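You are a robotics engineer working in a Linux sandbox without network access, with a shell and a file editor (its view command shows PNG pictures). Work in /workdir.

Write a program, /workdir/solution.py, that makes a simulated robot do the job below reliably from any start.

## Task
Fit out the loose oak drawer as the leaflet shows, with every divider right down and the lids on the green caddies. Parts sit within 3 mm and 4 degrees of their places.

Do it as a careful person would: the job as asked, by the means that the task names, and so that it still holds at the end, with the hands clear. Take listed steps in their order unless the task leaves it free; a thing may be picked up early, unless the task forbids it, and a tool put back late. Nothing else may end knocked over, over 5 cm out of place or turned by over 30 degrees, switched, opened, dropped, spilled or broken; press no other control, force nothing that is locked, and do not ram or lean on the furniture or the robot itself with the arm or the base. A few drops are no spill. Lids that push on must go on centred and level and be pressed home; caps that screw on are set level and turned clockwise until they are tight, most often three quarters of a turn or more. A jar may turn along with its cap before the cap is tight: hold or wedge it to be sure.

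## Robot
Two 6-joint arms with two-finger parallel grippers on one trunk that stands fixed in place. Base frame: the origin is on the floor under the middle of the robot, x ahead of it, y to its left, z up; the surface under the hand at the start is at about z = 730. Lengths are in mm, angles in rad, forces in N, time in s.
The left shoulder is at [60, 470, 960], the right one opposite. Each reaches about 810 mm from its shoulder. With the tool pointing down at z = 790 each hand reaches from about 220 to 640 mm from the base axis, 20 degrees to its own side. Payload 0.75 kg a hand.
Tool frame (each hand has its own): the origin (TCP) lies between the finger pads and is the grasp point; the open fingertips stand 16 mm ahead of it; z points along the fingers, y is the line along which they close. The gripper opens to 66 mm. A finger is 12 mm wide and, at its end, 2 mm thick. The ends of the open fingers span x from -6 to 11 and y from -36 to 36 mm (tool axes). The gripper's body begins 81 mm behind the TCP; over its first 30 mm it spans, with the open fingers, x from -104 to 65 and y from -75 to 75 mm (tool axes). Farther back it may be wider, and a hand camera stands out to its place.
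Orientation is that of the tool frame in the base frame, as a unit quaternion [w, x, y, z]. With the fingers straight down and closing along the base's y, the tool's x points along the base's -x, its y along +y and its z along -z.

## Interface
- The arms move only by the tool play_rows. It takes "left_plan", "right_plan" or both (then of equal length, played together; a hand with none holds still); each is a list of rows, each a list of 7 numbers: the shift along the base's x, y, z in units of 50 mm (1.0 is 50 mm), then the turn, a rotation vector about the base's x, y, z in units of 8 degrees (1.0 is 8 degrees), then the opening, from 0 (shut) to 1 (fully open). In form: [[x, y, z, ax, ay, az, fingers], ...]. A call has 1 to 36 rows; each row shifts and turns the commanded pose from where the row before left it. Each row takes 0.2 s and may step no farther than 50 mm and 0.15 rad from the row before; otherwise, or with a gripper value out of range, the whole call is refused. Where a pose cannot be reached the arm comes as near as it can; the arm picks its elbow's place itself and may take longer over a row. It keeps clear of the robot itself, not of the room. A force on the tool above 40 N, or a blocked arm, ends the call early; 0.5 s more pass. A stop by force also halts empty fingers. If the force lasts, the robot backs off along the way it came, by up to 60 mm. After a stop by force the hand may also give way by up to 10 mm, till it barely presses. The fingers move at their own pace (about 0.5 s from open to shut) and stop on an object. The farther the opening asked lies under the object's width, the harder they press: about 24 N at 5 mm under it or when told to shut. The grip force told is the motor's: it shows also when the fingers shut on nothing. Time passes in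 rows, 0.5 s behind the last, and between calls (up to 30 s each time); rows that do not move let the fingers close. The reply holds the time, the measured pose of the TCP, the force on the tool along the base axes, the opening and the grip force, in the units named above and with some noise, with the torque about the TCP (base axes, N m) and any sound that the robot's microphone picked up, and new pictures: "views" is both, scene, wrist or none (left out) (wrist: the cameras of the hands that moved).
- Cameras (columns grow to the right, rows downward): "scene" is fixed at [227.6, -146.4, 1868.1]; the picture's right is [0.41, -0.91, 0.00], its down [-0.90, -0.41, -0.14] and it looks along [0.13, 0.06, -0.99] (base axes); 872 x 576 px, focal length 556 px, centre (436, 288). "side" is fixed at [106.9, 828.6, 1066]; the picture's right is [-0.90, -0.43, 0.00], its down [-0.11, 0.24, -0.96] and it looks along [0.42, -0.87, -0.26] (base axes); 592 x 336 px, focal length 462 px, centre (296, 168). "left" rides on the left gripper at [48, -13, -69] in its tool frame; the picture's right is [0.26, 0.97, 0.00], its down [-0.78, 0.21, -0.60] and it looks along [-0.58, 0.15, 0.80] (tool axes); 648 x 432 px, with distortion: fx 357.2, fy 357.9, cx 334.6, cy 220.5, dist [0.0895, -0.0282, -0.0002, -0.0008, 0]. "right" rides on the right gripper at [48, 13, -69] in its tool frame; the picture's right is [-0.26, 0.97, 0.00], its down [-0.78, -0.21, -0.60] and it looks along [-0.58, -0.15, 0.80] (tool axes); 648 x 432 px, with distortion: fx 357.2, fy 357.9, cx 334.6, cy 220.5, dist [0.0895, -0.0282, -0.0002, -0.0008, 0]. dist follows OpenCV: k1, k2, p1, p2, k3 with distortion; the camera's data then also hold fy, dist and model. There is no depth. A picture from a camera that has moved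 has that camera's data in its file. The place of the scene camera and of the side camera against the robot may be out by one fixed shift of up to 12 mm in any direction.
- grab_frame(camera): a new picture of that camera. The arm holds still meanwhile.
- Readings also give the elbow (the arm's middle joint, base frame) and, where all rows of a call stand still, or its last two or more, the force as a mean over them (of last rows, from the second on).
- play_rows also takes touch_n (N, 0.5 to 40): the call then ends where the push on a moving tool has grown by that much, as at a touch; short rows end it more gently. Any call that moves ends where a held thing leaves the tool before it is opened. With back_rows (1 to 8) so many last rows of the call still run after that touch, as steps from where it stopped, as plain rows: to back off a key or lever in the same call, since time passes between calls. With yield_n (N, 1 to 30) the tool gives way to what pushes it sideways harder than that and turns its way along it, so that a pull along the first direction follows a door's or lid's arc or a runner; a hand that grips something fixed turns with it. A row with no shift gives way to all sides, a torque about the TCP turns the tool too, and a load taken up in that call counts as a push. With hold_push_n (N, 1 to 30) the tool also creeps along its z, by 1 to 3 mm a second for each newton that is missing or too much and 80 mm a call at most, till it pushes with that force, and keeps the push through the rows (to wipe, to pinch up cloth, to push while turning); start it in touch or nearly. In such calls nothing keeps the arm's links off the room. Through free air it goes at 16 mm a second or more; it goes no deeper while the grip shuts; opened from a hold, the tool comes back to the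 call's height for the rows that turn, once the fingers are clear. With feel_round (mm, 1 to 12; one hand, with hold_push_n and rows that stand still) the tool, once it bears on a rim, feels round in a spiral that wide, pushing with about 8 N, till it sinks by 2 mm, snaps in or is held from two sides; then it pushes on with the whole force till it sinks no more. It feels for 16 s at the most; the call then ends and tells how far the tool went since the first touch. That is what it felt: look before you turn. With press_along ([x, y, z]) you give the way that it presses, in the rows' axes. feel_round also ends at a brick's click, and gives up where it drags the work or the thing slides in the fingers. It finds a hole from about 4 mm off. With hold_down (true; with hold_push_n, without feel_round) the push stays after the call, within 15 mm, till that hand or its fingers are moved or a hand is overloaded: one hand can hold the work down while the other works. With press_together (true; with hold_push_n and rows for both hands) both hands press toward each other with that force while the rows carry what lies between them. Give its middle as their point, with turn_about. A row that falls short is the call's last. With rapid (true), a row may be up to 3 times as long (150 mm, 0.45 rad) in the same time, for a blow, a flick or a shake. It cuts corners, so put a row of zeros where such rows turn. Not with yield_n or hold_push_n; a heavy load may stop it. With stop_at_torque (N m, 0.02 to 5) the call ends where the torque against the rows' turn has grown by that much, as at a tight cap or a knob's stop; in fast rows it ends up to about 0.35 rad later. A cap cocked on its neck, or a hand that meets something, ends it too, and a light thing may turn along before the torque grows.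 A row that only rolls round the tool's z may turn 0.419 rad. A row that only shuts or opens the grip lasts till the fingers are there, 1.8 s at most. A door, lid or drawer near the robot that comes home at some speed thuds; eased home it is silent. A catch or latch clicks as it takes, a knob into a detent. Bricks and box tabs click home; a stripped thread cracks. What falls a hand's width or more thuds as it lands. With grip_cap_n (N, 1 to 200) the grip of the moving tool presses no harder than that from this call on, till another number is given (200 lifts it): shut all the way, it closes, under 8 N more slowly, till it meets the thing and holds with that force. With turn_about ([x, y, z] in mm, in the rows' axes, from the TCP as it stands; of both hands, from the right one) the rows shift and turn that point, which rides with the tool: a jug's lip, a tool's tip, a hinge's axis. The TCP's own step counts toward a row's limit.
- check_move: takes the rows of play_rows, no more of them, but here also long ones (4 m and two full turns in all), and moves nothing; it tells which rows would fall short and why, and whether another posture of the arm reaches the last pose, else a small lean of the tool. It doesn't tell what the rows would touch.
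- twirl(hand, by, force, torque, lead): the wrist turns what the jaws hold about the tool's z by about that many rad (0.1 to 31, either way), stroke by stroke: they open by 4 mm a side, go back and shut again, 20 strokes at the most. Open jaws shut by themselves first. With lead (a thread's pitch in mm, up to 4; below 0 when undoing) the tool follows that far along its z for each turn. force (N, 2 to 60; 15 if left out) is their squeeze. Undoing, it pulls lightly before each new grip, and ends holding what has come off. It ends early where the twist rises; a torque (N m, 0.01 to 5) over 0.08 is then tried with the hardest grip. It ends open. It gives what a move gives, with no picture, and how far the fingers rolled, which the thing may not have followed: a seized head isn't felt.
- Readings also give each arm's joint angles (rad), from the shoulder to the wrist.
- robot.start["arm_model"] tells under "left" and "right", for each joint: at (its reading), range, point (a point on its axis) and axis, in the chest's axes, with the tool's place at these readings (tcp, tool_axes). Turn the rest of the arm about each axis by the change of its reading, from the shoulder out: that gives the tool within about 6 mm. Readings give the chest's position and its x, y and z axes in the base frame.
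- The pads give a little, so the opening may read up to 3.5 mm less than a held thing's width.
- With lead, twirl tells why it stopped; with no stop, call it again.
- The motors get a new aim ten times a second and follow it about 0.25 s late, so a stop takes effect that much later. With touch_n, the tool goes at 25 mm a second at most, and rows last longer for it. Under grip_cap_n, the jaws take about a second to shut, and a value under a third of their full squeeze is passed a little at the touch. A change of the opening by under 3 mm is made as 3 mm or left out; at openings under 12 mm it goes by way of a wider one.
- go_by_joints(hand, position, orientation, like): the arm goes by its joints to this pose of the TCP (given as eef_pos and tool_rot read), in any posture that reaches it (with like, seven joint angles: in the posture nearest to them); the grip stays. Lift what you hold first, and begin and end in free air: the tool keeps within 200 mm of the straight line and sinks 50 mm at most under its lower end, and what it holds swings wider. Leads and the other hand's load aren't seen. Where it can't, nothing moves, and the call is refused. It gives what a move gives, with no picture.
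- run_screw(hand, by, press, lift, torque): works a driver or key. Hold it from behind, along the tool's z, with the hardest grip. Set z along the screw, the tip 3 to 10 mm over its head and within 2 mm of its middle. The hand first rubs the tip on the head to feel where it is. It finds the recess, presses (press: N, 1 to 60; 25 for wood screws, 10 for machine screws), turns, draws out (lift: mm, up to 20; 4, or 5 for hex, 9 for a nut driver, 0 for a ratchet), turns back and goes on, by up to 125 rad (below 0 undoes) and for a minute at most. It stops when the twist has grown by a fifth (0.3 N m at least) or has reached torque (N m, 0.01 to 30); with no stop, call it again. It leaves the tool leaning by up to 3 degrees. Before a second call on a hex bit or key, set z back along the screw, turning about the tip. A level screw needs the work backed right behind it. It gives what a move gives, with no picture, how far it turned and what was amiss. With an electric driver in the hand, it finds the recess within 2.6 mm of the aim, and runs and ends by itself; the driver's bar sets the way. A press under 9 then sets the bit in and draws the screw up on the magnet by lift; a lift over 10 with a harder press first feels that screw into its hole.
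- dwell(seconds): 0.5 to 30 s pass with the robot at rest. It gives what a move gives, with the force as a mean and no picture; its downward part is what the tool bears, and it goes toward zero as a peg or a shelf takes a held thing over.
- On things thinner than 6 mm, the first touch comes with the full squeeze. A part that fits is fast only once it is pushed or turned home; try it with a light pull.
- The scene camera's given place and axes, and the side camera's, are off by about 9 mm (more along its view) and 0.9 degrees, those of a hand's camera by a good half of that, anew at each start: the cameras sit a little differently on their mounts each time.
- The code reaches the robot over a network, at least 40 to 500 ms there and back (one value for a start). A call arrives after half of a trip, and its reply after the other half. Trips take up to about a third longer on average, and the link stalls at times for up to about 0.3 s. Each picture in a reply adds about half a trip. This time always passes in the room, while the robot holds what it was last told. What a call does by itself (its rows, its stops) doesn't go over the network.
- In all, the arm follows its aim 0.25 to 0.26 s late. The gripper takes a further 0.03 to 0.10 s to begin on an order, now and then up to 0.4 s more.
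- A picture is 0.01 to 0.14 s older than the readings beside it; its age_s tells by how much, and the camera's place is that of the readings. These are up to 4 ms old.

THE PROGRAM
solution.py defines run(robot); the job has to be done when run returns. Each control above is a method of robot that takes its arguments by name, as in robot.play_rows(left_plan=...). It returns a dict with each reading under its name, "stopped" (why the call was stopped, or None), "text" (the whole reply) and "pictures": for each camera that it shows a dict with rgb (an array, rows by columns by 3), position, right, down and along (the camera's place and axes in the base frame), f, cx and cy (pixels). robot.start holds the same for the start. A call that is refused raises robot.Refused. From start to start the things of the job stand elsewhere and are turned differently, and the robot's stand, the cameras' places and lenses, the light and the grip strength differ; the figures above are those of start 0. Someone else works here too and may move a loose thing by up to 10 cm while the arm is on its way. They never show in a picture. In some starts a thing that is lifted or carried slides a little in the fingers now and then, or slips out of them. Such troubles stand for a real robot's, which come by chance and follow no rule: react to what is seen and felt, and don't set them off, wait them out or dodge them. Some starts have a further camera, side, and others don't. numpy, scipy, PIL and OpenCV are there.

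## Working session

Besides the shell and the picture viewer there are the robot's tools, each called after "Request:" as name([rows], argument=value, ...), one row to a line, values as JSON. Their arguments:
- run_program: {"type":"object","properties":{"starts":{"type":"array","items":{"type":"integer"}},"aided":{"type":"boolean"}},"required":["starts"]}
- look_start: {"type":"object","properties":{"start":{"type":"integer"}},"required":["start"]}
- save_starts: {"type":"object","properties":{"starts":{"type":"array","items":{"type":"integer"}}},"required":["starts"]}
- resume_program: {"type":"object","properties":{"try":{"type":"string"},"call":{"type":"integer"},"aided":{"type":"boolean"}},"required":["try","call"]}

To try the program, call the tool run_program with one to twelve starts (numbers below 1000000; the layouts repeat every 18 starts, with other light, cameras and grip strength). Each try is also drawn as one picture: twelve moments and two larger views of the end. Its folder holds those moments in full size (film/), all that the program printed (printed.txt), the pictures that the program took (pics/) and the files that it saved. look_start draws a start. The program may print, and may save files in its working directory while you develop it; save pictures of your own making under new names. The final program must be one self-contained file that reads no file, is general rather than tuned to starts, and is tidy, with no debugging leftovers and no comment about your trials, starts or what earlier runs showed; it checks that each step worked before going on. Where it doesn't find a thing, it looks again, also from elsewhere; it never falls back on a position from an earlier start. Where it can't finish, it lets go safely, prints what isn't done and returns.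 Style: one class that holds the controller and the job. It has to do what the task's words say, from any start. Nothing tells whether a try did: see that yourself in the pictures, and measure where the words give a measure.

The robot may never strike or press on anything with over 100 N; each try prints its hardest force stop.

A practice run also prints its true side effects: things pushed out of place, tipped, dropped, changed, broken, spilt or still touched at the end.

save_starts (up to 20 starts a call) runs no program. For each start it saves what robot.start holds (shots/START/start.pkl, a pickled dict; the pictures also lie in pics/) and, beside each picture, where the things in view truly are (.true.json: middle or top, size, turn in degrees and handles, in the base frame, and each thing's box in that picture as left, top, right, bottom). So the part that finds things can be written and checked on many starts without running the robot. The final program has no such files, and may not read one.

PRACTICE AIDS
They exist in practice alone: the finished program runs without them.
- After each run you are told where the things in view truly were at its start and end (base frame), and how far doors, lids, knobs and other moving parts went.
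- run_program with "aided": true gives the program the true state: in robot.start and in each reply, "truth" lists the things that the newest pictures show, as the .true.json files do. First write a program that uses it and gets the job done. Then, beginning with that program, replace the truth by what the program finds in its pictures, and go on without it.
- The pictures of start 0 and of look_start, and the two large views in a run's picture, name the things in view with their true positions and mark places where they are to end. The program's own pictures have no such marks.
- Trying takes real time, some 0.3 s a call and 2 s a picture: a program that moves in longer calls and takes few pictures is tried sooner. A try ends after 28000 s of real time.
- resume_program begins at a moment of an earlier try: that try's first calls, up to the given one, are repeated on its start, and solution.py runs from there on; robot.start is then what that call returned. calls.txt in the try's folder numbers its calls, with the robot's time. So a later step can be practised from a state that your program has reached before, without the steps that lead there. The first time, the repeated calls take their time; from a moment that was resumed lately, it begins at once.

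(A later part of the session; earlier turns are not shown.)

```bash
cd /workdir && cat src/50_job.py | sed -n 1,430p
```

```text
# ---------------------------------------------------------------- the controller and the job

ATTEMPTS = 25


class Trouble(Exception):
    """A step did not go as planned; the things have to be looked for anew."""


class DrawerFitter:
    """Moves the two arms, keeps a model of the bench from the pictures, and fits out the drawer."""

    def __init__(self, robot):
        self.robot, self.reply = robot, robot.start
        self.arms = {}
        for hand in SIDE:
            lens = make_view(robot.start["pictures"][hand])
            self.arms[hand] = make_arm(hand, self.reading(hand), inverse(self.reading(hand)) @ lens.pose)
            self.arms[hand].lens = lens
        self.scene = self.board = self.drawer = self.home = None    # home is where the drawer stood at first
        self.parts, self.random = [], np.random.default_rng(0)
        self.grasps = {kind: grasps_on(SHAPES[kind]) for kind in KIT}

    # ------------------------------------------------------------ moving

    def reading(self, hand):
        w, *xyz = self.reply[hand + "_tool_rot"]
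        return pose(self.reply[hand + "_eef_pos"], Rotation.from_quat([*xyz, w]).as_matrix())

    def sense(self, reply):
        self.reply = reply
        for arm in self.arms.values():
            arm.joints = joints_for(arm.hand, self.reading(arm.hand))
            if arm.held:
                arm.held.pose = self.tool(arm) @ arm.grip

    def tool(self, arm):
        return tool_at(arm, arm.joints)

    def width(self, arm):
        return self.reply[arm.hand + "_gripper_width"]

    def play(self, arm, rows):
        for first in range(0, len(rows), 36):
            plan = [[*map(float, row), arm.opening / FULL_OPENING] for row in rows[first:first + 36]]
            self.sense(self.robot.play_rows(**{arm.hand + "_plan": plan}))
            short = np.linalg.norm(offset(self.tool(arm), tool_at(arm, arm.goal))[:3]) > 15
            if self.reply["stopped"] or short and "out of reach" in self.reply["text"]:
                arm.goal, arm.aim = arm.joints, arm.joints + arm.sag
                arm.lag_doubt[:, 0, 0] += 0.01 ** 2
                raise Trouble(f"the {arm.hand} arm was stopped: {self.reply['stopped'] or 'out of reach'}")

    def drive(self, arm, path, pace=40.0, pushing=False, free=True):
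        """Leads the joints through a list of readings, at so many mm a row, allowing for their friction.

        While `pushing`, the path goes on from the last goal, so that the push is kept. Where a `free` move ends
        tells more about the friction."""
        begin = arm.joints
        at = arm.goal if pushing else begin
        lag, legs, course = arm.aim - at, [], np.zeros(6)
        for joints in path:
            moving = np.abs(joints - at) > 0.0008
            course = np.where(moving, np.sign(joints - at), course)
            needed = np.where(moving, arm.sag + arm.play * course, np.clip(lag, arm.sag - arm.play, arm.sag + arm.play))
            if np.abs(needed - lag).max() > 0.004:
                legs.append((at + needed, max(pace, 30)))
            legs.append((joints + needed, pace))
            at, lag = joints, needed
        commands = [links(arm.hand, arm.aim)[-1]]
        for aim, speed in legs:
            trace = [links(arm.hand, joints)[-1] for joints in np.linspace(arm.aim, aim, 5)]
            steps = np.array([offset(b, a) for a, b in zip(trace, trace[1:])])
            size = 4 * max(np.linalg.norm(steps[:, :3], axis=1).max(), 330 * np.linalg.norm(steps[:, 3:], axis=1).max())
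            commands += [links(arm.hand, joints)[-1] for joints in np.linspace(arm.aim, aim, int(size / speed) + 2)[1:]]
            arm.aim = aim
        arm.goal = at
        self.play(arm, [offset(b, a) / np.repeat([50, np.radians(8)], 3) for a, b in zip(commands, commands[1:])])
        if free and not pushing:
            self.learn_lag(arm, course, arm.joints - begin)

    def learn_lag(self, arm, course, travelled):
        """Updates each joint's sag and play from where a free move has ended."""
        arm.lag_doubt += np.diag([0.03, 0.003]) ** 2 * np.linalg.norm(travelled) + np.diag([5e-4, 2e-4]) ** 2
        for joint in np.flatnonzero(course):
            factors = np.array([1, course[joint]])
            surprise = (arm.aim - arm.joints - arm.sag - arm.play * course)[joint]
            if abs(travelled[joint]) > 0.001 or surprise * course[joint] > 0:
                doubt = arm.lag_doubt[joint]
                gain = doubt @ factors / (factors @ doubt @ factors + 0.002 ** 2)
                arm.sag[joint] += gain[0] * surprise
                arm.play[joint] = np.clip(arm.play[joint] + gain[1] * surprise, 0.001, 0.045)
                doubt -= np.outer(gain, factors @ doubt)

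    def line(self, arm, start, end, pitch=25.0):
        """The readings along a straight move of the tool."""
        step = offset(end, start)
        count = int(max(np.linalg.norm(step[:3]), 200 * np.linalg.norm(step[3:])) / pitch) + 1
        return [readings_for(arm, moved(start, step * k / count)) for k in range(1, count + 1)]

    def move(self, arm, tool, pace=15.0, free=True):
        self.drive(arm, self.line(arm, self.tool(arm), tool), pace, free=free)

    def settle(self, arm, tool, tolerance=1.0, lever=60.0, tries=4):
        """Moves to a pose until points `lever` mm from the tool are within the tolerance."""
        for _ in range(tries):
            error = offset(tool, self.tool(arm))
            if max(np.linalg.norm(error[:3]), lever * np.linalg.norm(error[3:])) < tolerance:
                return
            self.move(arm, tool)

    def fingers(self, arm, opening):
        arm.opening = min(opening, FULL_OPENING)
        self.play(arm, [np.zeros(6)] * 2)

    def trunk(self):
        return obstacle(TRUNK, pose(np.mean([arm.errors[6:9] for arm in self.arms.values()], axis=0)))

    def surroundings(self, *but):
        """The known things, except some."""
        fixed = [self.trunk(), make_thing(TABLE, self.board.pose), make_thing(BACKDROP, self.board.pose), self.board]
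        return [thing for thing in fixed + [self.drawer] + self.parts if not any(thing is other for other in but)]

    def other_arm(self, arm):
        """The other arm as obstacles."""
        other = self.arms[OTHER[arm.hand]]
        tool = self.tool(other)
        return [hand_obstacle(tool, self.width(other)), obstacle(FOREARM_BOX[None], forearm_frame(other, tool))]

    def body_points(self, arm, opening):
        points = hand_points(opening)
        return np.r_[points, place(arm.grip, arm.held.shape.outline)] if arm.held else points

    def way_to(self, arm, end, opening):
        """A path of readings to a pose, over the things and past the other arm, and how tight it is (0 to 1)."""
        start, points = self.tool(arm), self.body_points(arm, opening)
        obstacles = self.surroundings(arm.held) + self.other_arm(arm)
        ends = [(tool[:3, 3], clearance(place(tool, points), obstacles)) for tool in (start, end)]
        best, least = None, np.inf
        for aside, back, height in itertools.product((0, 110), (0, 80), (0, 110, 150, 200, 260, 340)):
            stops = [start, *[raised(tool @ pose(-back * Z), BOARD_TOP + height) for tool in (start, end)], end]
            first, last = (readings_for(arm, pose(-SIDE[arm.hand] * aside * Y) @ stop) for stop in stops[1:3])
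            rise, fall = self.line(arm, *stops[:2]), [readings_for(arm, stops[2])] + self.line(arm, *stops[2:])
            path, tightness = rise + [first, last] + fall, 0
            for joints in [joints for a, b in zip(path, path[1:])
                           for joints in np.linspace(a, b, int(np.abs(b - a).max() / 0.06) + 2)[1:]]:
                tool = tool_at(arm, joints)
                wanted = min(25, *[0.8 * room + 0.15 * np.linalg.norm(tool[:3, 3] - spot) for spot, room in ends])
                tightness = max(tightness, (wanted - clearance(place(tool, points), obstacles, wanted)) / (wanted + 2))
                if tightness >= least:
                    break
            if tightness < least:
                best, least = path, tightness
            if least < 0.1:
                break
        return best, least

    def travel(self, arm, tool, opening=None):
        """Takes the hand through free air to a pose; an idle other arm makes room for it."""
        opening = arm.opening if opening is None else opening
        widest, other = max(opening, self.width(arm)), self.arms[OTHER[arm.hand]]
        path, tightness = self.way_to(arm, tool, widest)
        room = clearance(place(tool, self.body_points(arm, widest)), self.other_arm(arm), 60)
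        if (tightness > 0.3 or room < 60) and not other.held and not self.is_parked(other):
            self.park(other)
            path, tightness = self.way_to(arm, tool, widest)
        if tightness > 0.8:
            raise Trouble(f"the {arm.hand} hand has no clear way")
        arm.opening = opening
        self.drive(arm, path, 32 if arm.held else 42)

    def parking(self, arm):
        return pose([230, -600 * SIDE[arm.hand], 1040]) @ turn(Z, -40 * SIDE[arm.hand]) @ DOWN

    def is_parked(self, arm):
        return np.linalg.norm(offset(self.tool(arm), self.parking(arm))[:3]) < 60

    def park(self, arm):
        """Takes an arm out to its side, where it hides nothing from the scene camera."""
        if self.is_parked(arm):
            return
        if self.board is None:
            above = raised(self.tool(arm), 1020)
            self.drive(arm, self.line(arm, self.tool(arm), above) + [readings_for(arm, self.parking(arm))])
        else:
            self.drive(arm, self.way_to(arm, self.parking(arm), max(arm.opening, self.width(arm)))[0])

    # ------------------------------------------------------------ looking

    def mask_arms(self, view, own=None):
        """Takes the robot's arms out of a view's free pixels."""
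        for arm in self.arms.values():
            hulls = arm_hulls(arm, self.tool(arm), self.width(arm))
            cover(view, hulls[:2] if arm is own else hulls, 5 if arm.looks > 3 else 16)

    def hand_views(self, arms):
        """New views of these arms' cameras."""
        plans = {arm.hand + "_plan": [[0.0] * 6 + [arm.opening / FULL_OPENING]] for arm in arms}
        self.sense(self.robot.play_rows(**plans, views="wrist"))
        views = []
        for arm in arms:
            view = make_view(self.reply["pictures"][arm.hand])
            view.arm, view.joints = arm, arm.joints
            expect(view)
            self.mask_arms(view, arm)
            views.append(view)
        return views

    def look(self, arms, doubts=()):
        """Takes pictures with hand cameras and learns from them; gives the views."""
        views = self.hand_views(arms)
        self.interpret(views, doubts)
        return views

    def interpret(self, views, doubts=()):
        """Fits hand cameras, the drawer and the things in doubt to the pictures."""
        for view in views:
            expect(view)
        if not any(thing is self.drawer for thing, _ in doubts):
            doubts = [(self.drawer, resting(1.2, 0.35)), *doubts]
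        things = [thing for thing, _ in doubts]
        before = [thing.pose for thing in things]
        slip = spread((4.5, 0, 5), (0, 5, 0))
        slips = {id(arm.held): self.in_hand(arm, slip) for arm in self.arms.values() if arm.held}
        knocks = [slips.get(id(thing), 8 * doubt) for thing, doubt in doubts]
        calibrated = register(views, [self.board, self.drawer], doubts, knocks, self.surroundings())
        for view in views:
            calibrate(view)
        for thing, old in zip(things, before):
            if thing.agree < 0.45:
                thing.pose = old
        if self.drawer.agree < 0.4 and self.drawer.seen > 80 and calibrated:
            raise Trouble("the drawer is not where it was")
        self.drawer.pose = on_board(self.drawer.pose)
        for part in things:
            if part is not self.drawer and part.seat is not None:
                part.seat = inverse(self.drawer.pose) @ part.pose
        self.carry_fitted()

    def carry_fitted(self):
        """Lets the parts in the drawer follow it."""
        for part in self.parts:
            if part.seat is not None:
                part.pose = self.drawer.pose @ part.seat

    def lens(self, arm):
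        """The hand's camera as a view in tool axes, without the fingers and the picture's margin."""
        lens = Record(**{**vars(arm.lens), "pose": camera_at(arm, np.eye(4)), "free": arm.lens.free.copy()})
        cover(lens, arm_hulls(arm, np.eye(4), FULL_OPENING)[:2], 12)
        lens.free[:15] = lens.free[-15:] = lens.free[:, :15] = lens.free[:, -15:] = False
        return lens

    def viewpoints(self, arm, points, distances=(190, 250, 320), yaws=range(0, 360, 20), leans=(0, -17, 17),
                   room=25.0, also=()):
        """For each attitude of the hand, the pose from which its camera shows the points best: worth and pose."""
        lens, body = self.lens(arm), hand_points(FULL_OPENING)
        ahead = [lens.pose[:3, 3] + distance * sight_lines(lens, np.array([lens.centre[0], row]))
                 for distance in distances for row in (95, 190)]
        obstacles = self.surroundings() + self.other_arm(arm) + list(also)
        solid, found = [thing for thing in obstacles if thing.shape is not BACKDROP], []
        for yaw, lean in itertools.product(yaws, leans):
            options = []
            for spot in ahead:
                tool = pose(points.mean(0)) @ turn(Z, yaw) @ DOWN @ turn(Y, lean) @ pose(-spot)
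                if self.awkwardness(arm, tool) < 1 and clearance(place(tool, body), obstacles, room) == room:
                    rays = place(tool, lens.pose[:3, 3]) - points
                    length = np.linalg.norm(rays, axis=1)
                    worth = np.sqrt(np.clip(rays[:, 2] / length, 0, 0.7)) * 250 / (length + 80)
                    worth *= lookup(lens.free, project(lens, place(inverse(tool), points)))
                    worth *= cast(solid, points[0] + rays[0], -unit(rays))[0] > length - 3
                    options += [(worth.mean() - self.awkwardness(arm, tool), tool)] * bool(worth.any())
            found += sorted(options, key=lambda option: option[0])[-1:]
        return sorted(found, key=lambda option: -option[0])

    def awkwardness(self, arm, tool):
        return 0.03 * strain(arm, tool) + 0.015 * np.abs(readings_for(arm, tool) - arm.joints).sum()

    def go_to_first(self, arm, options):
        """Takes the open hand to the first of these poses that it has a clear way to."""
        for _, tool in options[:6]:
            if self.way_to(arm, tool, FULL_OPENING)[1] < 0.3 or not self.arms[OTHER[arm.hand]].held:
                self.travel(arm, tool, FULL_OPENING)
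                return True
        return False

    # ------------------------------------------------------------ finding the things

    def scene_view(self):
        """A new view of the fixed camera, with both arms out of its way."""
        for arm in self.arms.values():
            self.park(arm)
        view = make_view(self.robot.grab_frame(camera="scene")["pictures"]["scene"])
        view.pose = view.pose if self.scene is None else self.scene
        self.mask_arms(view)
        return view

    def find_bench(self, view):
        """Finds the board and the drawer. The board as the fixed camera sees it sets the frame for all else."""
        board = make_thing(SHAPES["board"], pose([480, 0, BOARD_TOP]))
        sweep(view, board, [board, make_thing(TABLE, board.pose)], 190, 10)
        drawer = make_thing(SHAPES["drawer"], board.pose)
        world = [make_thing(TABLE, board.pose), make_thing(BACKDROP, board.pose), board]
        fit([view], [board], world, [(view, spread(10, 1)), (board, resting(40, 3))], (12, 9) + WIDE)
        sweep(view, drawer, world + [drawer], 130, 14)
        balance(view, world + [drawer])
        fit([view], [board, drawer], world + [drawer],
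            [(drawer, resting(5, 2)), (view, spread(10, 1)), (board, resting(40, 3))], WIDE[2:], [resting(8, 1)])
        if min(board.agree, drawer.agree) < 0.5:
            raise Trouble("the board and the drawer are not in sight")
        board.pose, drawer.pose, self.home = on_board(board.pose), on_board(drawer.pose), on_board(drawer.pose)
        self.scene, self.board, self.drawer = view.pose, board, drawer

    def review(self, view):
        """Follows the drawer in a view of the fixed camera, and doubts the loose parts that have left their places."""
        balance(view, self.surroundings())
        for mm, degrees in ((0, 0), (110, 25)):
            if mm:
                sweep(view, self.drawer, self.surroundings(*self.parts), mm, degrees)
                self.carry_fitted()
            fit([view], [self.drawer], self.surroundings(), [(self.drawer, resting(5, 2))], WIDE[2:], [resting(8, 1)])
            self.drawer.pose = on_board(self.drawer.pose)
            self.carry_fitted()
            if self.drawer.agree > 0.6:
                break
        else:
            raise Trouble("the drawer is not in sight")
        for part in self.parts:
            if part.seat is None:
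                twin = make_thing(part.shape, part.pose)
                fit([view], [twin], self.surroundings(part) + [twin], [(twin, resting(3, 3))], WIDE[2:])
                shift = np.abs(corner_shifts(part.shape, twin.pose, part.pose)).max()
                part.sure &= twin.seen < 6 or twin.agree > 0.55 and shift < 3.5

    def take_bearings(self, arm):
        """Has a hand look at the bench from several sides, which tells the errors of its arm; gives the views."""
        side, views = -SIDE[arm.hand], []
        for along, yaw, lean in ((110, -20, 0), (290, 50, 0), (60, -90, 10), (200, -30, -25), (370, 0, 25),
                                 (150, -140, 0), (380, -60, -10)):
            points = place(self.board.pose, block((-120, 0, 120), side * (along + np.array([-90, 0, 90])), [45]))
            if self.go_to_first(arm, self.viewpoints(arm, points, (280, 360), side * (yaw + np.array([-20, 0, 20])),
                                                     [lean], 70 if arm.looks < 2 else 40)):
                views += self.look([arm])
        for share in (0.4, 0.2) if len(views) > 3 else ():    # early fits may have misled; go over them, best first
            arm.error_doubt = np.diag((share * ERROR_SIZES) ** 2)
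            for view in sorted(views, key=lambda view: -view.agree * min(view.seen, 200)):
                self.interpret([view])
        self.park(arm)
        return [view for view in views if view.agree > 0.62]

    def missing(self):
        return KIT - Counter(part.kind for part in self.parts)

    def recognise(self, views):
        """Seeks all parts that are not known for sure in these views."""
        guesses = [(part.kind, part.pose) for part in self.parts if part.seat is not None and not part.sure]
        self.parts = [part for part in self.parts if part.sure]
        guesses += [(kind, self.drawer.pose @ seat) for kind, seat in self.open_seats()]
        if not self.missing():
            return
        world, found = self.surroundings(), []
        evidences = [make_evidence(view, world) for view in views]
        for kind in sorted(self.missing().elements(), key=HUNTING_ORDER.index):
            part = seek(SHAPES[kind], evidences, world + found, ground_of(world + found, self.board),
                        [where for guessed, where in guesses if guessed == kind], self.random)
            if part:
                found.append(part)
                for evidence in evidences:
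                    explain(evidence, [part])
        fit(views, [self.board, self.drawer] + self.parts + found, world + found,
            [(view, spread(0.7, 0.13)) for view in views[1:]] + [(part, spread(2.5, 4)) for part in found],
            WIDE[1:], spacing=8)
        for part in found:
            part.margin = tell_notches(views, part, world + found) if part.kind in NOTCHES else np.inf
        for part in sorted(found, key=lambda part: -part.margin):
            part.sure = (len(views) > 1 and part.kind in self.missing()
                         and part.agree > 0.65 and part.seen > 70 and part.margin > 2.5)
            in_drawer = inverse(self.drawer.pose) @ part.pose
            part.seat = in_drawer if (np.abs(in_drawer[:2, 3]) < [138, 160]).all() else None
            self.parts.append(part)

    def examine(self, part, views):
        """Looks at a part from near by, at its face and from elsewhere than in these views; gives the new view."""
        points, options = place(part.pose, block(*part.shape.solids[0].T)), []
        eyes = np.array([view.pose[:3, 3] for view in views] + [1e4 * Z])
        for arm in self.arms.values():
            for worth, tool in self.viewpoints(arm, points, leans=(0, -17, -34, -50, 17)):
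                eye = camera_at(arm, tool)[:3, 3]
                worth *= min(np.linalg.norm(eyes - eye, axis=1).min() / 150, 1)
                options.append((worth * (0.4 + abs(unit(eye - part.pose[:3, 3]) @ part.pose[:3, 1])), arm, tool))
        if not options:
            return []
        _, arm, tool = max(options, key=lambda option: option[0])
        self.travel(arm, tool, FULL_OPENING)
        return self.look([arm])

    def survey(self):
        """Seeks all things that are not known for sure: with the fixed camera, then with those of the hands."""
        views = [self.scene_view()]
        if self.board is None:
            self.find_bench(views[0])
        self.review(views[0])
        self.recognise(views)
        searched = False
        for _ in range(4):
            doubtful = [part for part in self.parts if not part.sure]
            if not searched and (self.missing() or min(arm.looks for arm in self.arms.values()) < 4):
                views, searched = sum(map(self.take_bearings, self.arms.values()), views), True
            elif doubtful:
                for part in doubtful:
                    views += self.examine(part, views)
            else:
                break
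            self.recognise(views)

    # ------------------------------------------------------------ held parts

    def grips(self, arm, grasp):
        return abs(self.width(arm) + 1 - grasp.width) < 3.5

    def check_hold(self, arm):
        """Makes sure that the hand still has its part."""
        if not self.grips(arm, arm.grasp):
            raise Trouble(f"the {arm.held.kind} has slipped in the {arm.hand} hand")

    def in_hand(self, arm, covariance):
        """A covariance of the held part that is given at the pads, in base axes."""
        return carried(covariance, self.tool(arm) @ pose(10 * Z), arm.held.pose[:3, 3])

    def doubt_in_hand(self, arm):
```

```bash
cd /workdir && cat src/50_job.py | sed -n 430,830p
```

```text
    def doubt_in_hand(self, arm):
        """How a held part may lie off its known place between the pads."""
        degrees = (0.8, 1.4, 3) if arm.held.kind == "lid" else (0.45, 1.4, 0.45)
        return self.in_hand(arm, spread((1.3, 0.8, 1.5), degrees))

    def measure_held(self, arm, slack=0.0):
        """Looks at a held part with both cameras, and learns how it lies in the hand if that has changed."""
        part, grip = arm.held, arm.grip
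        arm.grip = lined_up(arm.grasp, inverse(grip @ arm.grasp.pose), 0.6)
        self.look(list(self.arms.values()), [(part, self.doubt_in_hand(arm))])
        self.check_hold(arm)
        changed = np.abs(corner_shifts(part.shape, part.pose, self.tool(arm) @ grip)).max() > slack
        arm.grip = inverse(self.tool(arm)) @ part.pose if changed else grip

    def watch(self, arm, drop=0.0, tried=()):
        """Brings the free hand to a new stance where its camera tells most about the part in this one."""
        observer, part, tool = self.arms[OTHER[arm.hand]], arm.held, self.tool(arm)
        box, lower = part.shape.solids[0], pose(-0.3 * drop * Z)
        lowered, hands = make_thing(part.shape, lower @ part.pose), [
            hand_obstacle(pose(-share * drop * Z) @ tool, self.width(arm) + 20) for share in (0.3, 1)]
        points = place(part.pose, block(np.linspace(*box[:, 0], 4), *box.T[1:]))
        lens, world = self.lens(observer), self.surroundings(part) + [lowered, hands[0]]
        mount, known, options = lens.pose, np.linalg.inv(4 * self.doubt_in_hand(arm)), []
        levers = np.concatenate([np.c_[np.eye(3), np.cross(np.eye(3), point - part.pose[:3, 3]).T] for point in points])
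        for _, stance in self.viewpoints(observer, points, (190, 250, 320, 400), leans=(0, -17, -34, -50),
                                         room=30, also=hands):
            lens.pose = stance @ mount
            left = levers @ np.linalg.inv(known + information(lens, lowered, world)) @ levers.T
            repeats = sum(np.linalg.norm(offset(stance, other)[3:]) < 0.7 for other in tried)
            options.append((np.log(left.trace()) / 2 + 1.5 * self.awkwardness(observer, stance) + repeats, stance))
        self.go_to_first(observer, sorted(options, key=lambda option: option[0]))

    # ------------------------------------------------------------ taking and passing parts

    def approach(self, arm, thing, way, doubt):
        """Brings the hand behind its grasp on a thing, and looks at the thing from there."""
        behind = thing.pose @ way.tool @ pose(-62 * Z)
        obstacles = self.surroundings() + self.other_arm(arm)
        openings = [opening for opening in (FULL_OPENING, 48) if opening > way.opening
                    and clearance(place(behind, hand_points(opening)), obstacles) > 10]
        self.travel(arm, behind, max(openings + [way.opening]))
        if thing is self.drawer:
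            self.look([arm])
        else:
            self.look([arm], [(thing, doubt)])
        if thing.agree < 0.45:
            raise Trouble(f"the {thing.kind} is not where it was")

    def pinch(self, arm, tool, opening):
        """Moves the fingers in along their length and shuts them."""
        arm.opening = opening
        self.move(arm, tool @ pose(-40 * Z))
        self.settle(arm, tool @ pose(-26 * Z), 2.0, tries=3)
        friction = arm.sag.copy(), arm.play.copy()
        for back in (12, 4, 0):
            self.move(arm, tool @ pose(-back * Z), 8)
            if (inverse(tool) @ self.tool(arm))[2, 3] < -back - 7.5:
                arm.sag, arm.play = friction
                self.move(arm, tool @ pose(-62 * Z), free=False)
                raise Trouble(f"the {arm.hand} fingers have met something")
        self.settle(arm, tool, 1.2, tries=2)
        self.fingers(arm, 0)

    def note_hold(self, arm, part, grasp, meant):
        """Notes how a part lies in the shut fingers, which have lined it up with their pads."""
        if not self.grips(arm, grasp):
            raise Trouble(f"the {arm.hand} hand has missed the {part.kind}")
        arm.held, arm.grasp, arm.grip = part, grasp, lined_up(grasp, inverse(part.pose @ meant) @ self.tool(arm))

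    def take(self, arm, part, grasp, way):
        """Picks up a part that rests somewhere."""
        part.sure = False
        self.approach(arm, part, way, spread((1.5, 1.5, 1.0), (0.3, 0.3, 0.9)))
        self.pinch(arm, part.pose @ way.tool, way.opening)
        part.seat = None
        self.note_hold(arm, part, grasp, way.tool)
        self.move(arm, pose(40 * Z) @ self.tool(arm), 8, free=False)
        self.check_hold(arm)

    def let_go(self, arm, away):
        """Eases the push, opens the fingers as far as there is room, and draws them off by a step."""
        self.drive(arm, [arm.joints], free=False)
        others, room = self.surroundings(arm.held) + self.other_arm(arm), arm.grasp.spare if arm.held else FULL_OPENING
        spares = [spare for spare in (26, 20, 15) if clearance(
            place(self.tool(arm), hand_points(min(self.width(arm) + spare, FULL_OPENING))), others) > 2]
        arm.held = None
        self.fingers(arm, self.width(arm) + min(max(spares + [10]), room))
        self.move(arm, pose(away) @ self.tool(arm), 10, free=False)

    def hand_over(self, giver, taker, grasp):
        """Passes the held part to the other hand, in the air."""
        part = giver.held
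        where = meeting(giver, inverse(giver.grip), taker, grasp.pose)
        if where is None:
            raise Trouble(f"the hands cannot meet at the {part.kind}")
        self.travel(giver, where @ inverse(giver.grip))
        self.watch(giver)
        self.measure_held(giver)
        self.move(giver, where @ inverse(giver.grip))
        opening = min(grasp.width + 18, FULL_OPENING)
        self.travel(taker, part.pose @ grasp.pose @ pose(-60 * Z), opening)
        self.check_hold(giver)
        self.pinch(taker, part.pose @ grasp.pose, opening)
        self.note_hold(taker, part, grasp, grasp.pose)
        self.let_go(giver, -60 * self.tool(giver)[:3, 2])
        self.check_hold(taker)

    def put_down(self, arm):
        """Sets the held part down on a free and level spot."""
        part = arm.held
        self.move(arm, raised(self.tool(arm), BOARD_TOP + 130), 10, free=False)
        others, options = self.surroundings(part), []
        ground, apart = ground_of(others, self.board), self.surroundings(part, self.board)[2:]
        spots = place(self.board.pose, block(range(-150, 100, 50), range(-540, 541, 45), [0]))
        for spot, yaw, roll in itertools.product(spots, range(0, 360, 30), (0, 90, -90, 180)):
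            where = pose(spot) @ turn(Z, yaw) @ turn(X, roll)
            if strain(arm, where @ inverse(arm.grip)) < np.inf:
                points = place(where, part.shape.outline)
                heights = ground(points)
                if np.ptp(heights) < 1 and abs(heights[0] - BOARD_TOP) < BOARD_THICK + 1:
                    lift = pose((heights[0] - points[:, 2].min() + 1) * Z)
                    tool, room = lift @ where @ inverse(arm.grip), clearance(place(lift, points), apart, 40)
                    cost = stance_cost(arm, tool, self.width(arm) + 10, others) + bool(roll) + (40 / (room + 1)) ** 2
                    options.append((cost + np.linalg.norm(offset(tool, self.tool(arm))) / 300, tool))
        cost, tool = min(options, key=lambda option: option[0], default=(np.inf, None))
        if cost == np.inf:
            raise Trouble(f"there is no room to put the {part.kind} down")
        self.travel(arm, pose(40 * Z) @ tool)
        self.settle(arm, pose(8 * Z) @ tool, 2.0, tries=3)
        self.push_through(arm, [pose(-3 * Z) @ tool])
        self.let_go(arm, 60 * Z)

    def empty_hands(self):
        """Lets go of what the fingers are shut on; a part that only one hand holds is put down first."""
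        for arm in self.arms.values():
            if arm.held and self.width(arm) < 2:
                arm.held = None
        for arm in sorted(self.arms.values(), key=lambda arm: arm.held is not None):
            if arm.held and not self.arms[OTHER[arm.hand]].held:
                self.put_down(arm)
            elif arm.opening == 0:
                self.let_go(arm, -60 * self.tool(arm)[:3, 2])

    # ------------------------------------------------------------ putting parts in

    def push_through(self, arm, tools, pace=5.0):
        """Leads the tool through poses that may lie beyond what it touches."""
        path, start = [], tool_at(arm, arm.goal)
        for tool in tools:
            path += self.line(arm, start, tool, 14)
            start = tool
        self.drive(arm, path, pace, pushing=True)

    def press(self, arm, newtons):
        self.drive(arm, [arm.joints + give(arm, -newtons * Z)], 7, pushing=True)

    def misfit(self, part, seat):
        """Where the part's corners are from where they belong, in the drawer's axes."""
        return corner_shifts(part.shape, inverse(self.drawer.pose) @ part.pose, seat)

    def over(self, arm, seat, height, aside=(0, 0)):
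        """The tool pose that holds the part so high over its seat."""
        return self.drawer.pose @ pose([*aside, height]) @ seat @ inverse(arm.grip)

    def sink(self, arm, seat, top, bottom, radius):
        """Lowers the held part between two heights over its seat, weaving in a star so that it finds its way in."""
        heights = np.arange(top, max(bottom, 2), -1.0) if radius else []
        tools = [self.over(arm, seat, height, radius * turn(Z, 135 * stroke)[:2, 0])
                 for stroke, height in enumerate(heights)]
        self.push_through(arm, tools + [self.over(arm, seat, bottom)], 7)

    def check_reach(self, arm, seat):
        """Makes sure that the hand can still bring its part to the seat, as the part now lies in it."""
        tool = self.over(arm, seat, 0)
        if np.linalg.norm(span(arm, tool)) > LONGEST + 6 or not clearance(place(tool, PALM_POINTS), [self.drawer]):
            raise Trouble(f"the {arm.held.kind} has turned too far in the {arm.hand} hand")

    def lower(self, arm, seat, level, home, weave):
        """Works the held part down from a height over its seat; tells whether it has come within `home` of it.
        Where it is blocked, it is lifted and lined up anew, and weaves more widely."""
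        part, blocked, blocks = arm.held, True, 0
        lever = part.shape.bounds[1, 0]
        while blocks < 4:
            self.check_reach(arm, seat)
            if blocked:
                self.move(arm, self.over(arm, seat, level + 5), free=False)
                self.settle(arm, self.over(arm, seat, level + 5), 2.0, lever, 1)
                self.measure_held(arm)
                self.check_reach(arm, seat)
                self.settle(arm, self.over(arm, seat, level + 1), 1.0, lever, 3)
            goal = level - 14 if level > 14 else -3
            self.sink(arm, seat, level, goal, weave + 0.6 * blocks if goal > 0 or blocked else 0)
            self.measure_held(arm, 2.5)
            heights = self.misfit(part, seat)[:, 2]
            if goal < 0 and heights.max() < home:
                return True
            blocked = heights.max() > max(goal, 0) + 7 or goal < 0
            level, blocks = (heights.max() + 4, blocks + 1) if blocked else (min(goal, heights.mean()), blocks)
        return False

    def put_in(self, arm, seat):
        """Lowers the held part into its seat, under the eye of the other hand, and lets it go."""
        part, stances = arm.held, []
        level, home, weave, force = (10, 3.5, 0.8, 16) if part.kind == "lid" else (RIM - FLOOR + 4, 8, 2.4, 8)
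        self.travel(arm, self.over(arm, seat, level + 30))
        for _ in range(3):
            self.check_hold(arm)
            self.watch(arm, level + 30, stances)
            self.measure_held(arm)
            if self.lower(arm, seat, level, home, weave):
                break
            self.move(arm, self.over(arm, seat, level + 30), free=False)
            stances.append(self.tool(self.arms[OTHER[arm.hand]]))
        else:
            if self.caddy_under(seat):
                self.caddy_under(seat).sure = False
            raise Trouble(f"the {part.kind} does not go in")
        self.press(arm, force)
        self.let_go(arm, 45 * Z)
        part.seat = seat
        self.carry_fitted()
        self.verify(part)

    def confirm(self, part, views):
        """Tells whether these views, to which a part has just been fitted, show it in its seat."""
        evidences = [make_evidence(view, self.surroundings(part)) for view in views]
        part.sure = part.seen > 15 and part.agree > 0.5 and self.is_fitted(part) and presence(evidences, part)[1] > 0.3
        return part.sure

    def verify(self, part):
        """Makes sure that a part sits in its seat, if need be by looking from other sides."""
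        views = []
        for attempt in range(3):
            if attempt:
                views += self.examine(part, views)
            if self.confirm(part, self.look(list(self.arms.values()), [(part, spread(0.8, 0.6))])):
                return
        raise Trouble(f"the {part.kind} does not sit in its place")

    # ------------------------------------------------------------ the drawer

    def way_to_slide(self, distance):
        """The hand and grasp for sliding the drawer so far toward the robot; None where there is no room for it."""
        shift, options = pose(-distance * X), []
        loose = [part for part in self.parts if part.seat is None]
        points = place(self.drawer.pose, self.drawer.shape.outline)
        if any(clearance(points - share * distance * X, loose) == 0 for share in np.linspace(0, 1, 16)):
            return None
        for arm, along, yaw, lean in itertools.product(self.arms.values(), (0, 58, -30), (90, -90), (0, -20, 20)):
            grasp = pose([-132, along, RIM - 12]) @ turn(Z, yaw) @ DOWN @ turn(Y, lean) @ pose((4 - TIP) * Z)
            tool = self.drawer.pose @ grasp
            cost = stance_cost(arm, tool, 34, self.surroundings()[1:]) + ((along - 15) / 50) ** 2 + (lean / 30) ** 2
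            cost += stance_cost(arm, shift @ tool, 34, [self.trunk()] * bool(distance > 0))
            options += [(cost, arm, grasp)] * bool(cost < np.inf)
        return min(options, key=lambda option: option[0])[1:] if options else None

    def slide_drawer(self, distance):
        """Takes the drawer by its near wall and slides it so far toward the robot."""
        arm, grasp = self.way_to_slide(distance)
        self.park(self.arms[OTHER[arm.hand]])
        self.approach(arm, self.drawer, Record(tool=grasp, opening=34), None)
        self.pinch(arm, self.drawer.pose @ grasp, 34)
        if not 7 < self.width(arm) < 16:
            raise Trouble("the hand has missed the drawer's wall")
        start, stood = self.tool(arm), self.drawer.pose
        way, asked = np.sign(distance), 0.0
        try:
            for _ in range(5):
                lacking = abs(distance) + 4 + way * offset(self.tool(arm), start)[0]
                if lacking < 8 or asked > abs(distance) + 75:
                    break
                asked += min(lacking, abs(distance) + 80 - asked)
                self.push_through(arm, [pose(-way * asked * X) @ start], 10)
            self.drive(arm, [arm.joints], free=False)
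        finally:
            self.drawer.pose = pose(offset(self.tool(arm), start)[:3] * [1, 1, 0]) @ stood
            self.carry_fitted()
        self.fingers(arm, 34)
        self.move(arm, pose(70 * Z) @ self.tool(arm), free=False)
        self.look_at_drawer(arm, [(self.drawer, resting(2.5, 1.2))])

    def look_at_drawer(self, arm, doubts):
        rim = place(self.drawer.pose, block((-130, 130), (-140, 0, 140), [RIM]))
        self.go_to_first(arm, self.viewpoints(arm, rim, (320, 380)))
        return self.look([arm], doubts)

    def slides(self):
        """The slides that are worth a thought: none, one as far toward the robot as there is room, and some less."""
        slides = np.arange(130, 50, -10) - self.drawn()
        farthest = next((slide for slide in slides if self.way_to_slide(slide)), 0)
        others = [slide for slide in np.array([90, 45, 0]) - self.drawn()
                  if slide < farthest - 18 and self.way_to_slide(slide)]
        return [0] + [slide for slide in [farthest] + others if abs(slide) > 18]

    def after_slide(self, shift, things):
        """The things as they would stand with the drawer shifted."""
        return [make_thing(thing.shape, shift @ thing.pose) if thing is self.drawer or thing.seat is not None else thing
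                for thing in things]

    def drawn(self):
        """How far the drawer has been slid toward the robot."""
        return self.home[0, 3] - self.drawer.pose[0, 3]

    # ------------------------------------------------------------ the job

    def is_fitted(self, part):
        return any(sits_in(part, kind, seat) for step in STEPS for kind, seat in step)

    def caddy_under(self, seat):
        return next((part for part in self.parts if sits_in(part, "green caddy", pose(-29 * Z) @ seat)), None)

    def open_seats(self):
        """The places of the leaflet that are still to be filled, in its order. Those of lids follow the caddies."""
        seats = []
        for kind, seat in itertools.chain(*STEPS):
            if not any(sits_in(part, kind, seat) for part in self.parts):
                caddy = self.caddy_under(seat)
                if caddy:
                    seat = pose([*caddy.seat[:2, 3], seat[2, 3]]) @ turn(Z, heading(caddy.seat))
                seats.append((kind, seat))
        return seats

    def plan(self, kind, seat):
        """The cheapest way to fill a seat: which part, by which holds, and how far to slide the drawer first."""
        grasps, best = self.grasps[kind], Record(cost=np.inf)
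        parts = [part for part in self.parts if part.kind == kind and not self.is_fitted(part)]
        parts = [part for part in parts if part.seat is not None] or parts
        for rough, slide in itertools.product((False, True), self.slides()):
            shift = pose(-slide * X)
            on_bench = inverse(self.board.pose) @ shift @ self.drawer.pose @ seat
            overhang = self.board.shape.bounds[0, 0] - on_bench[0, 3]
            extra = SLIDE_COST * bool(slide) + (self.drawn() + slide) / 150 + max(overhang, 0) / 8
            if extra + 3 * rough > best.cost or rough and best.cost < 6:
                continue
            targets = [Record(seat=seat @ twist, pose=shift @ self.drawer.pose @ seat @ twist)
                       for twist in SHAPES[kind].symmetries]
            loose = [part for part in self.parts if not self.is_fitted(part)]
            puts = ways_to_put(self.arms, grasps, targets, self.after_slide(shift, self.surroundings(*loose)))
            for part in parts if puts else []:
                twin, *others = self.after_slide(shift, [part] + self.surroundings(part))
                picks = ways_to_pick(self.arms, twin, grasps, others, rough)
                route, cost = find_route(self.arms, grasps, picks, puts)
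                if cost + extra < best.cost:
                    best = Record(cost=cost + extra, slide=slide, part=part, route=route, way=picks[route[0]],
                                  seat=puts[route[-1]].target.seat)
        return best

    def fill(self, kind, seat):
        """Brings a part of this kind to the seat, or slides the drawer to where that can be done."""
        plan = self.plan(kind, seat)
        if plan.cost == np.inf:
            raise Trouble(f"no {kind} can be reached")
        if plan.slide:
            return self.slide_drawer(plan.slide)
        holds = [(self.arms[hand], self.grasps[kind][index]) for hand, index in plan.route]
        try:
            self.take(holds[0][0], plan.part, holds[0][1], plan.way)
            for (giver, _), (taker, grasp) in zip(holds, holds[1:]):
                self.hand_over(giver, taker, grasp)
            self.put_in(holds[-1][0], plan.seat)
        except Trouble:
            for _, grasp in holds:
                grasp.cost += 0.6    # so that the next try is a different one
            raise

    def finish(self):
        """Slides the drawer back to where it stood, and checks the parts that lie on top of the others."""
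        if abs(self.drawn()) > 25 and self.way_to_slide(-self.drawn()):
            self.slide_drawer(-self.drawn())
        uppermost = [part for part in self.parts if part.kind in ("short divider", "walnut caddy", "lid")]
        views = self.look_at_drawer(self.arms["right"], [(part, spread(0.6, 0.5)) for part in uppermost])
        for part in [part for part in uppermost if not self.confirm(part, views)]:
            self.verify(part)

    def attempt(self, *actions):
        """Does these things in turn; tells whether all went well."""
        try:
            for action in actions:
                action()
            return True
        except (Trouble, self.robot.Refused) as trouble:
            print(f"Trouble: {trouble}.")
            return False

    def fill_all(self):
        for _ in range(3 * sum(KIT.values())):
            if not self.open_seats():
                return
            self.fill(*self.open_seats()[0])
        raise Trouble("the job makes no headway")

    def do_job(self):
        """Works through the leaflet; after any trouble it frees the hands, looks anew and goes on."""
        done = any(self.attempt(self.empty_hands, self.survey, self.fill_all, self.finish) for _ in range(ATTEMPTS))
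        self.attempt(self.empty_hands, *[partial(self.park, arm) for arm in self.arms.values()])
        left = [kind for kind, _ in self.open_seats()]
        print("The drawer is fitted out." if done else f"Not done: {', '.join(left) or 'the last check'}.")


def run(robot):
    DrawerFitter(robot).do_job()
```

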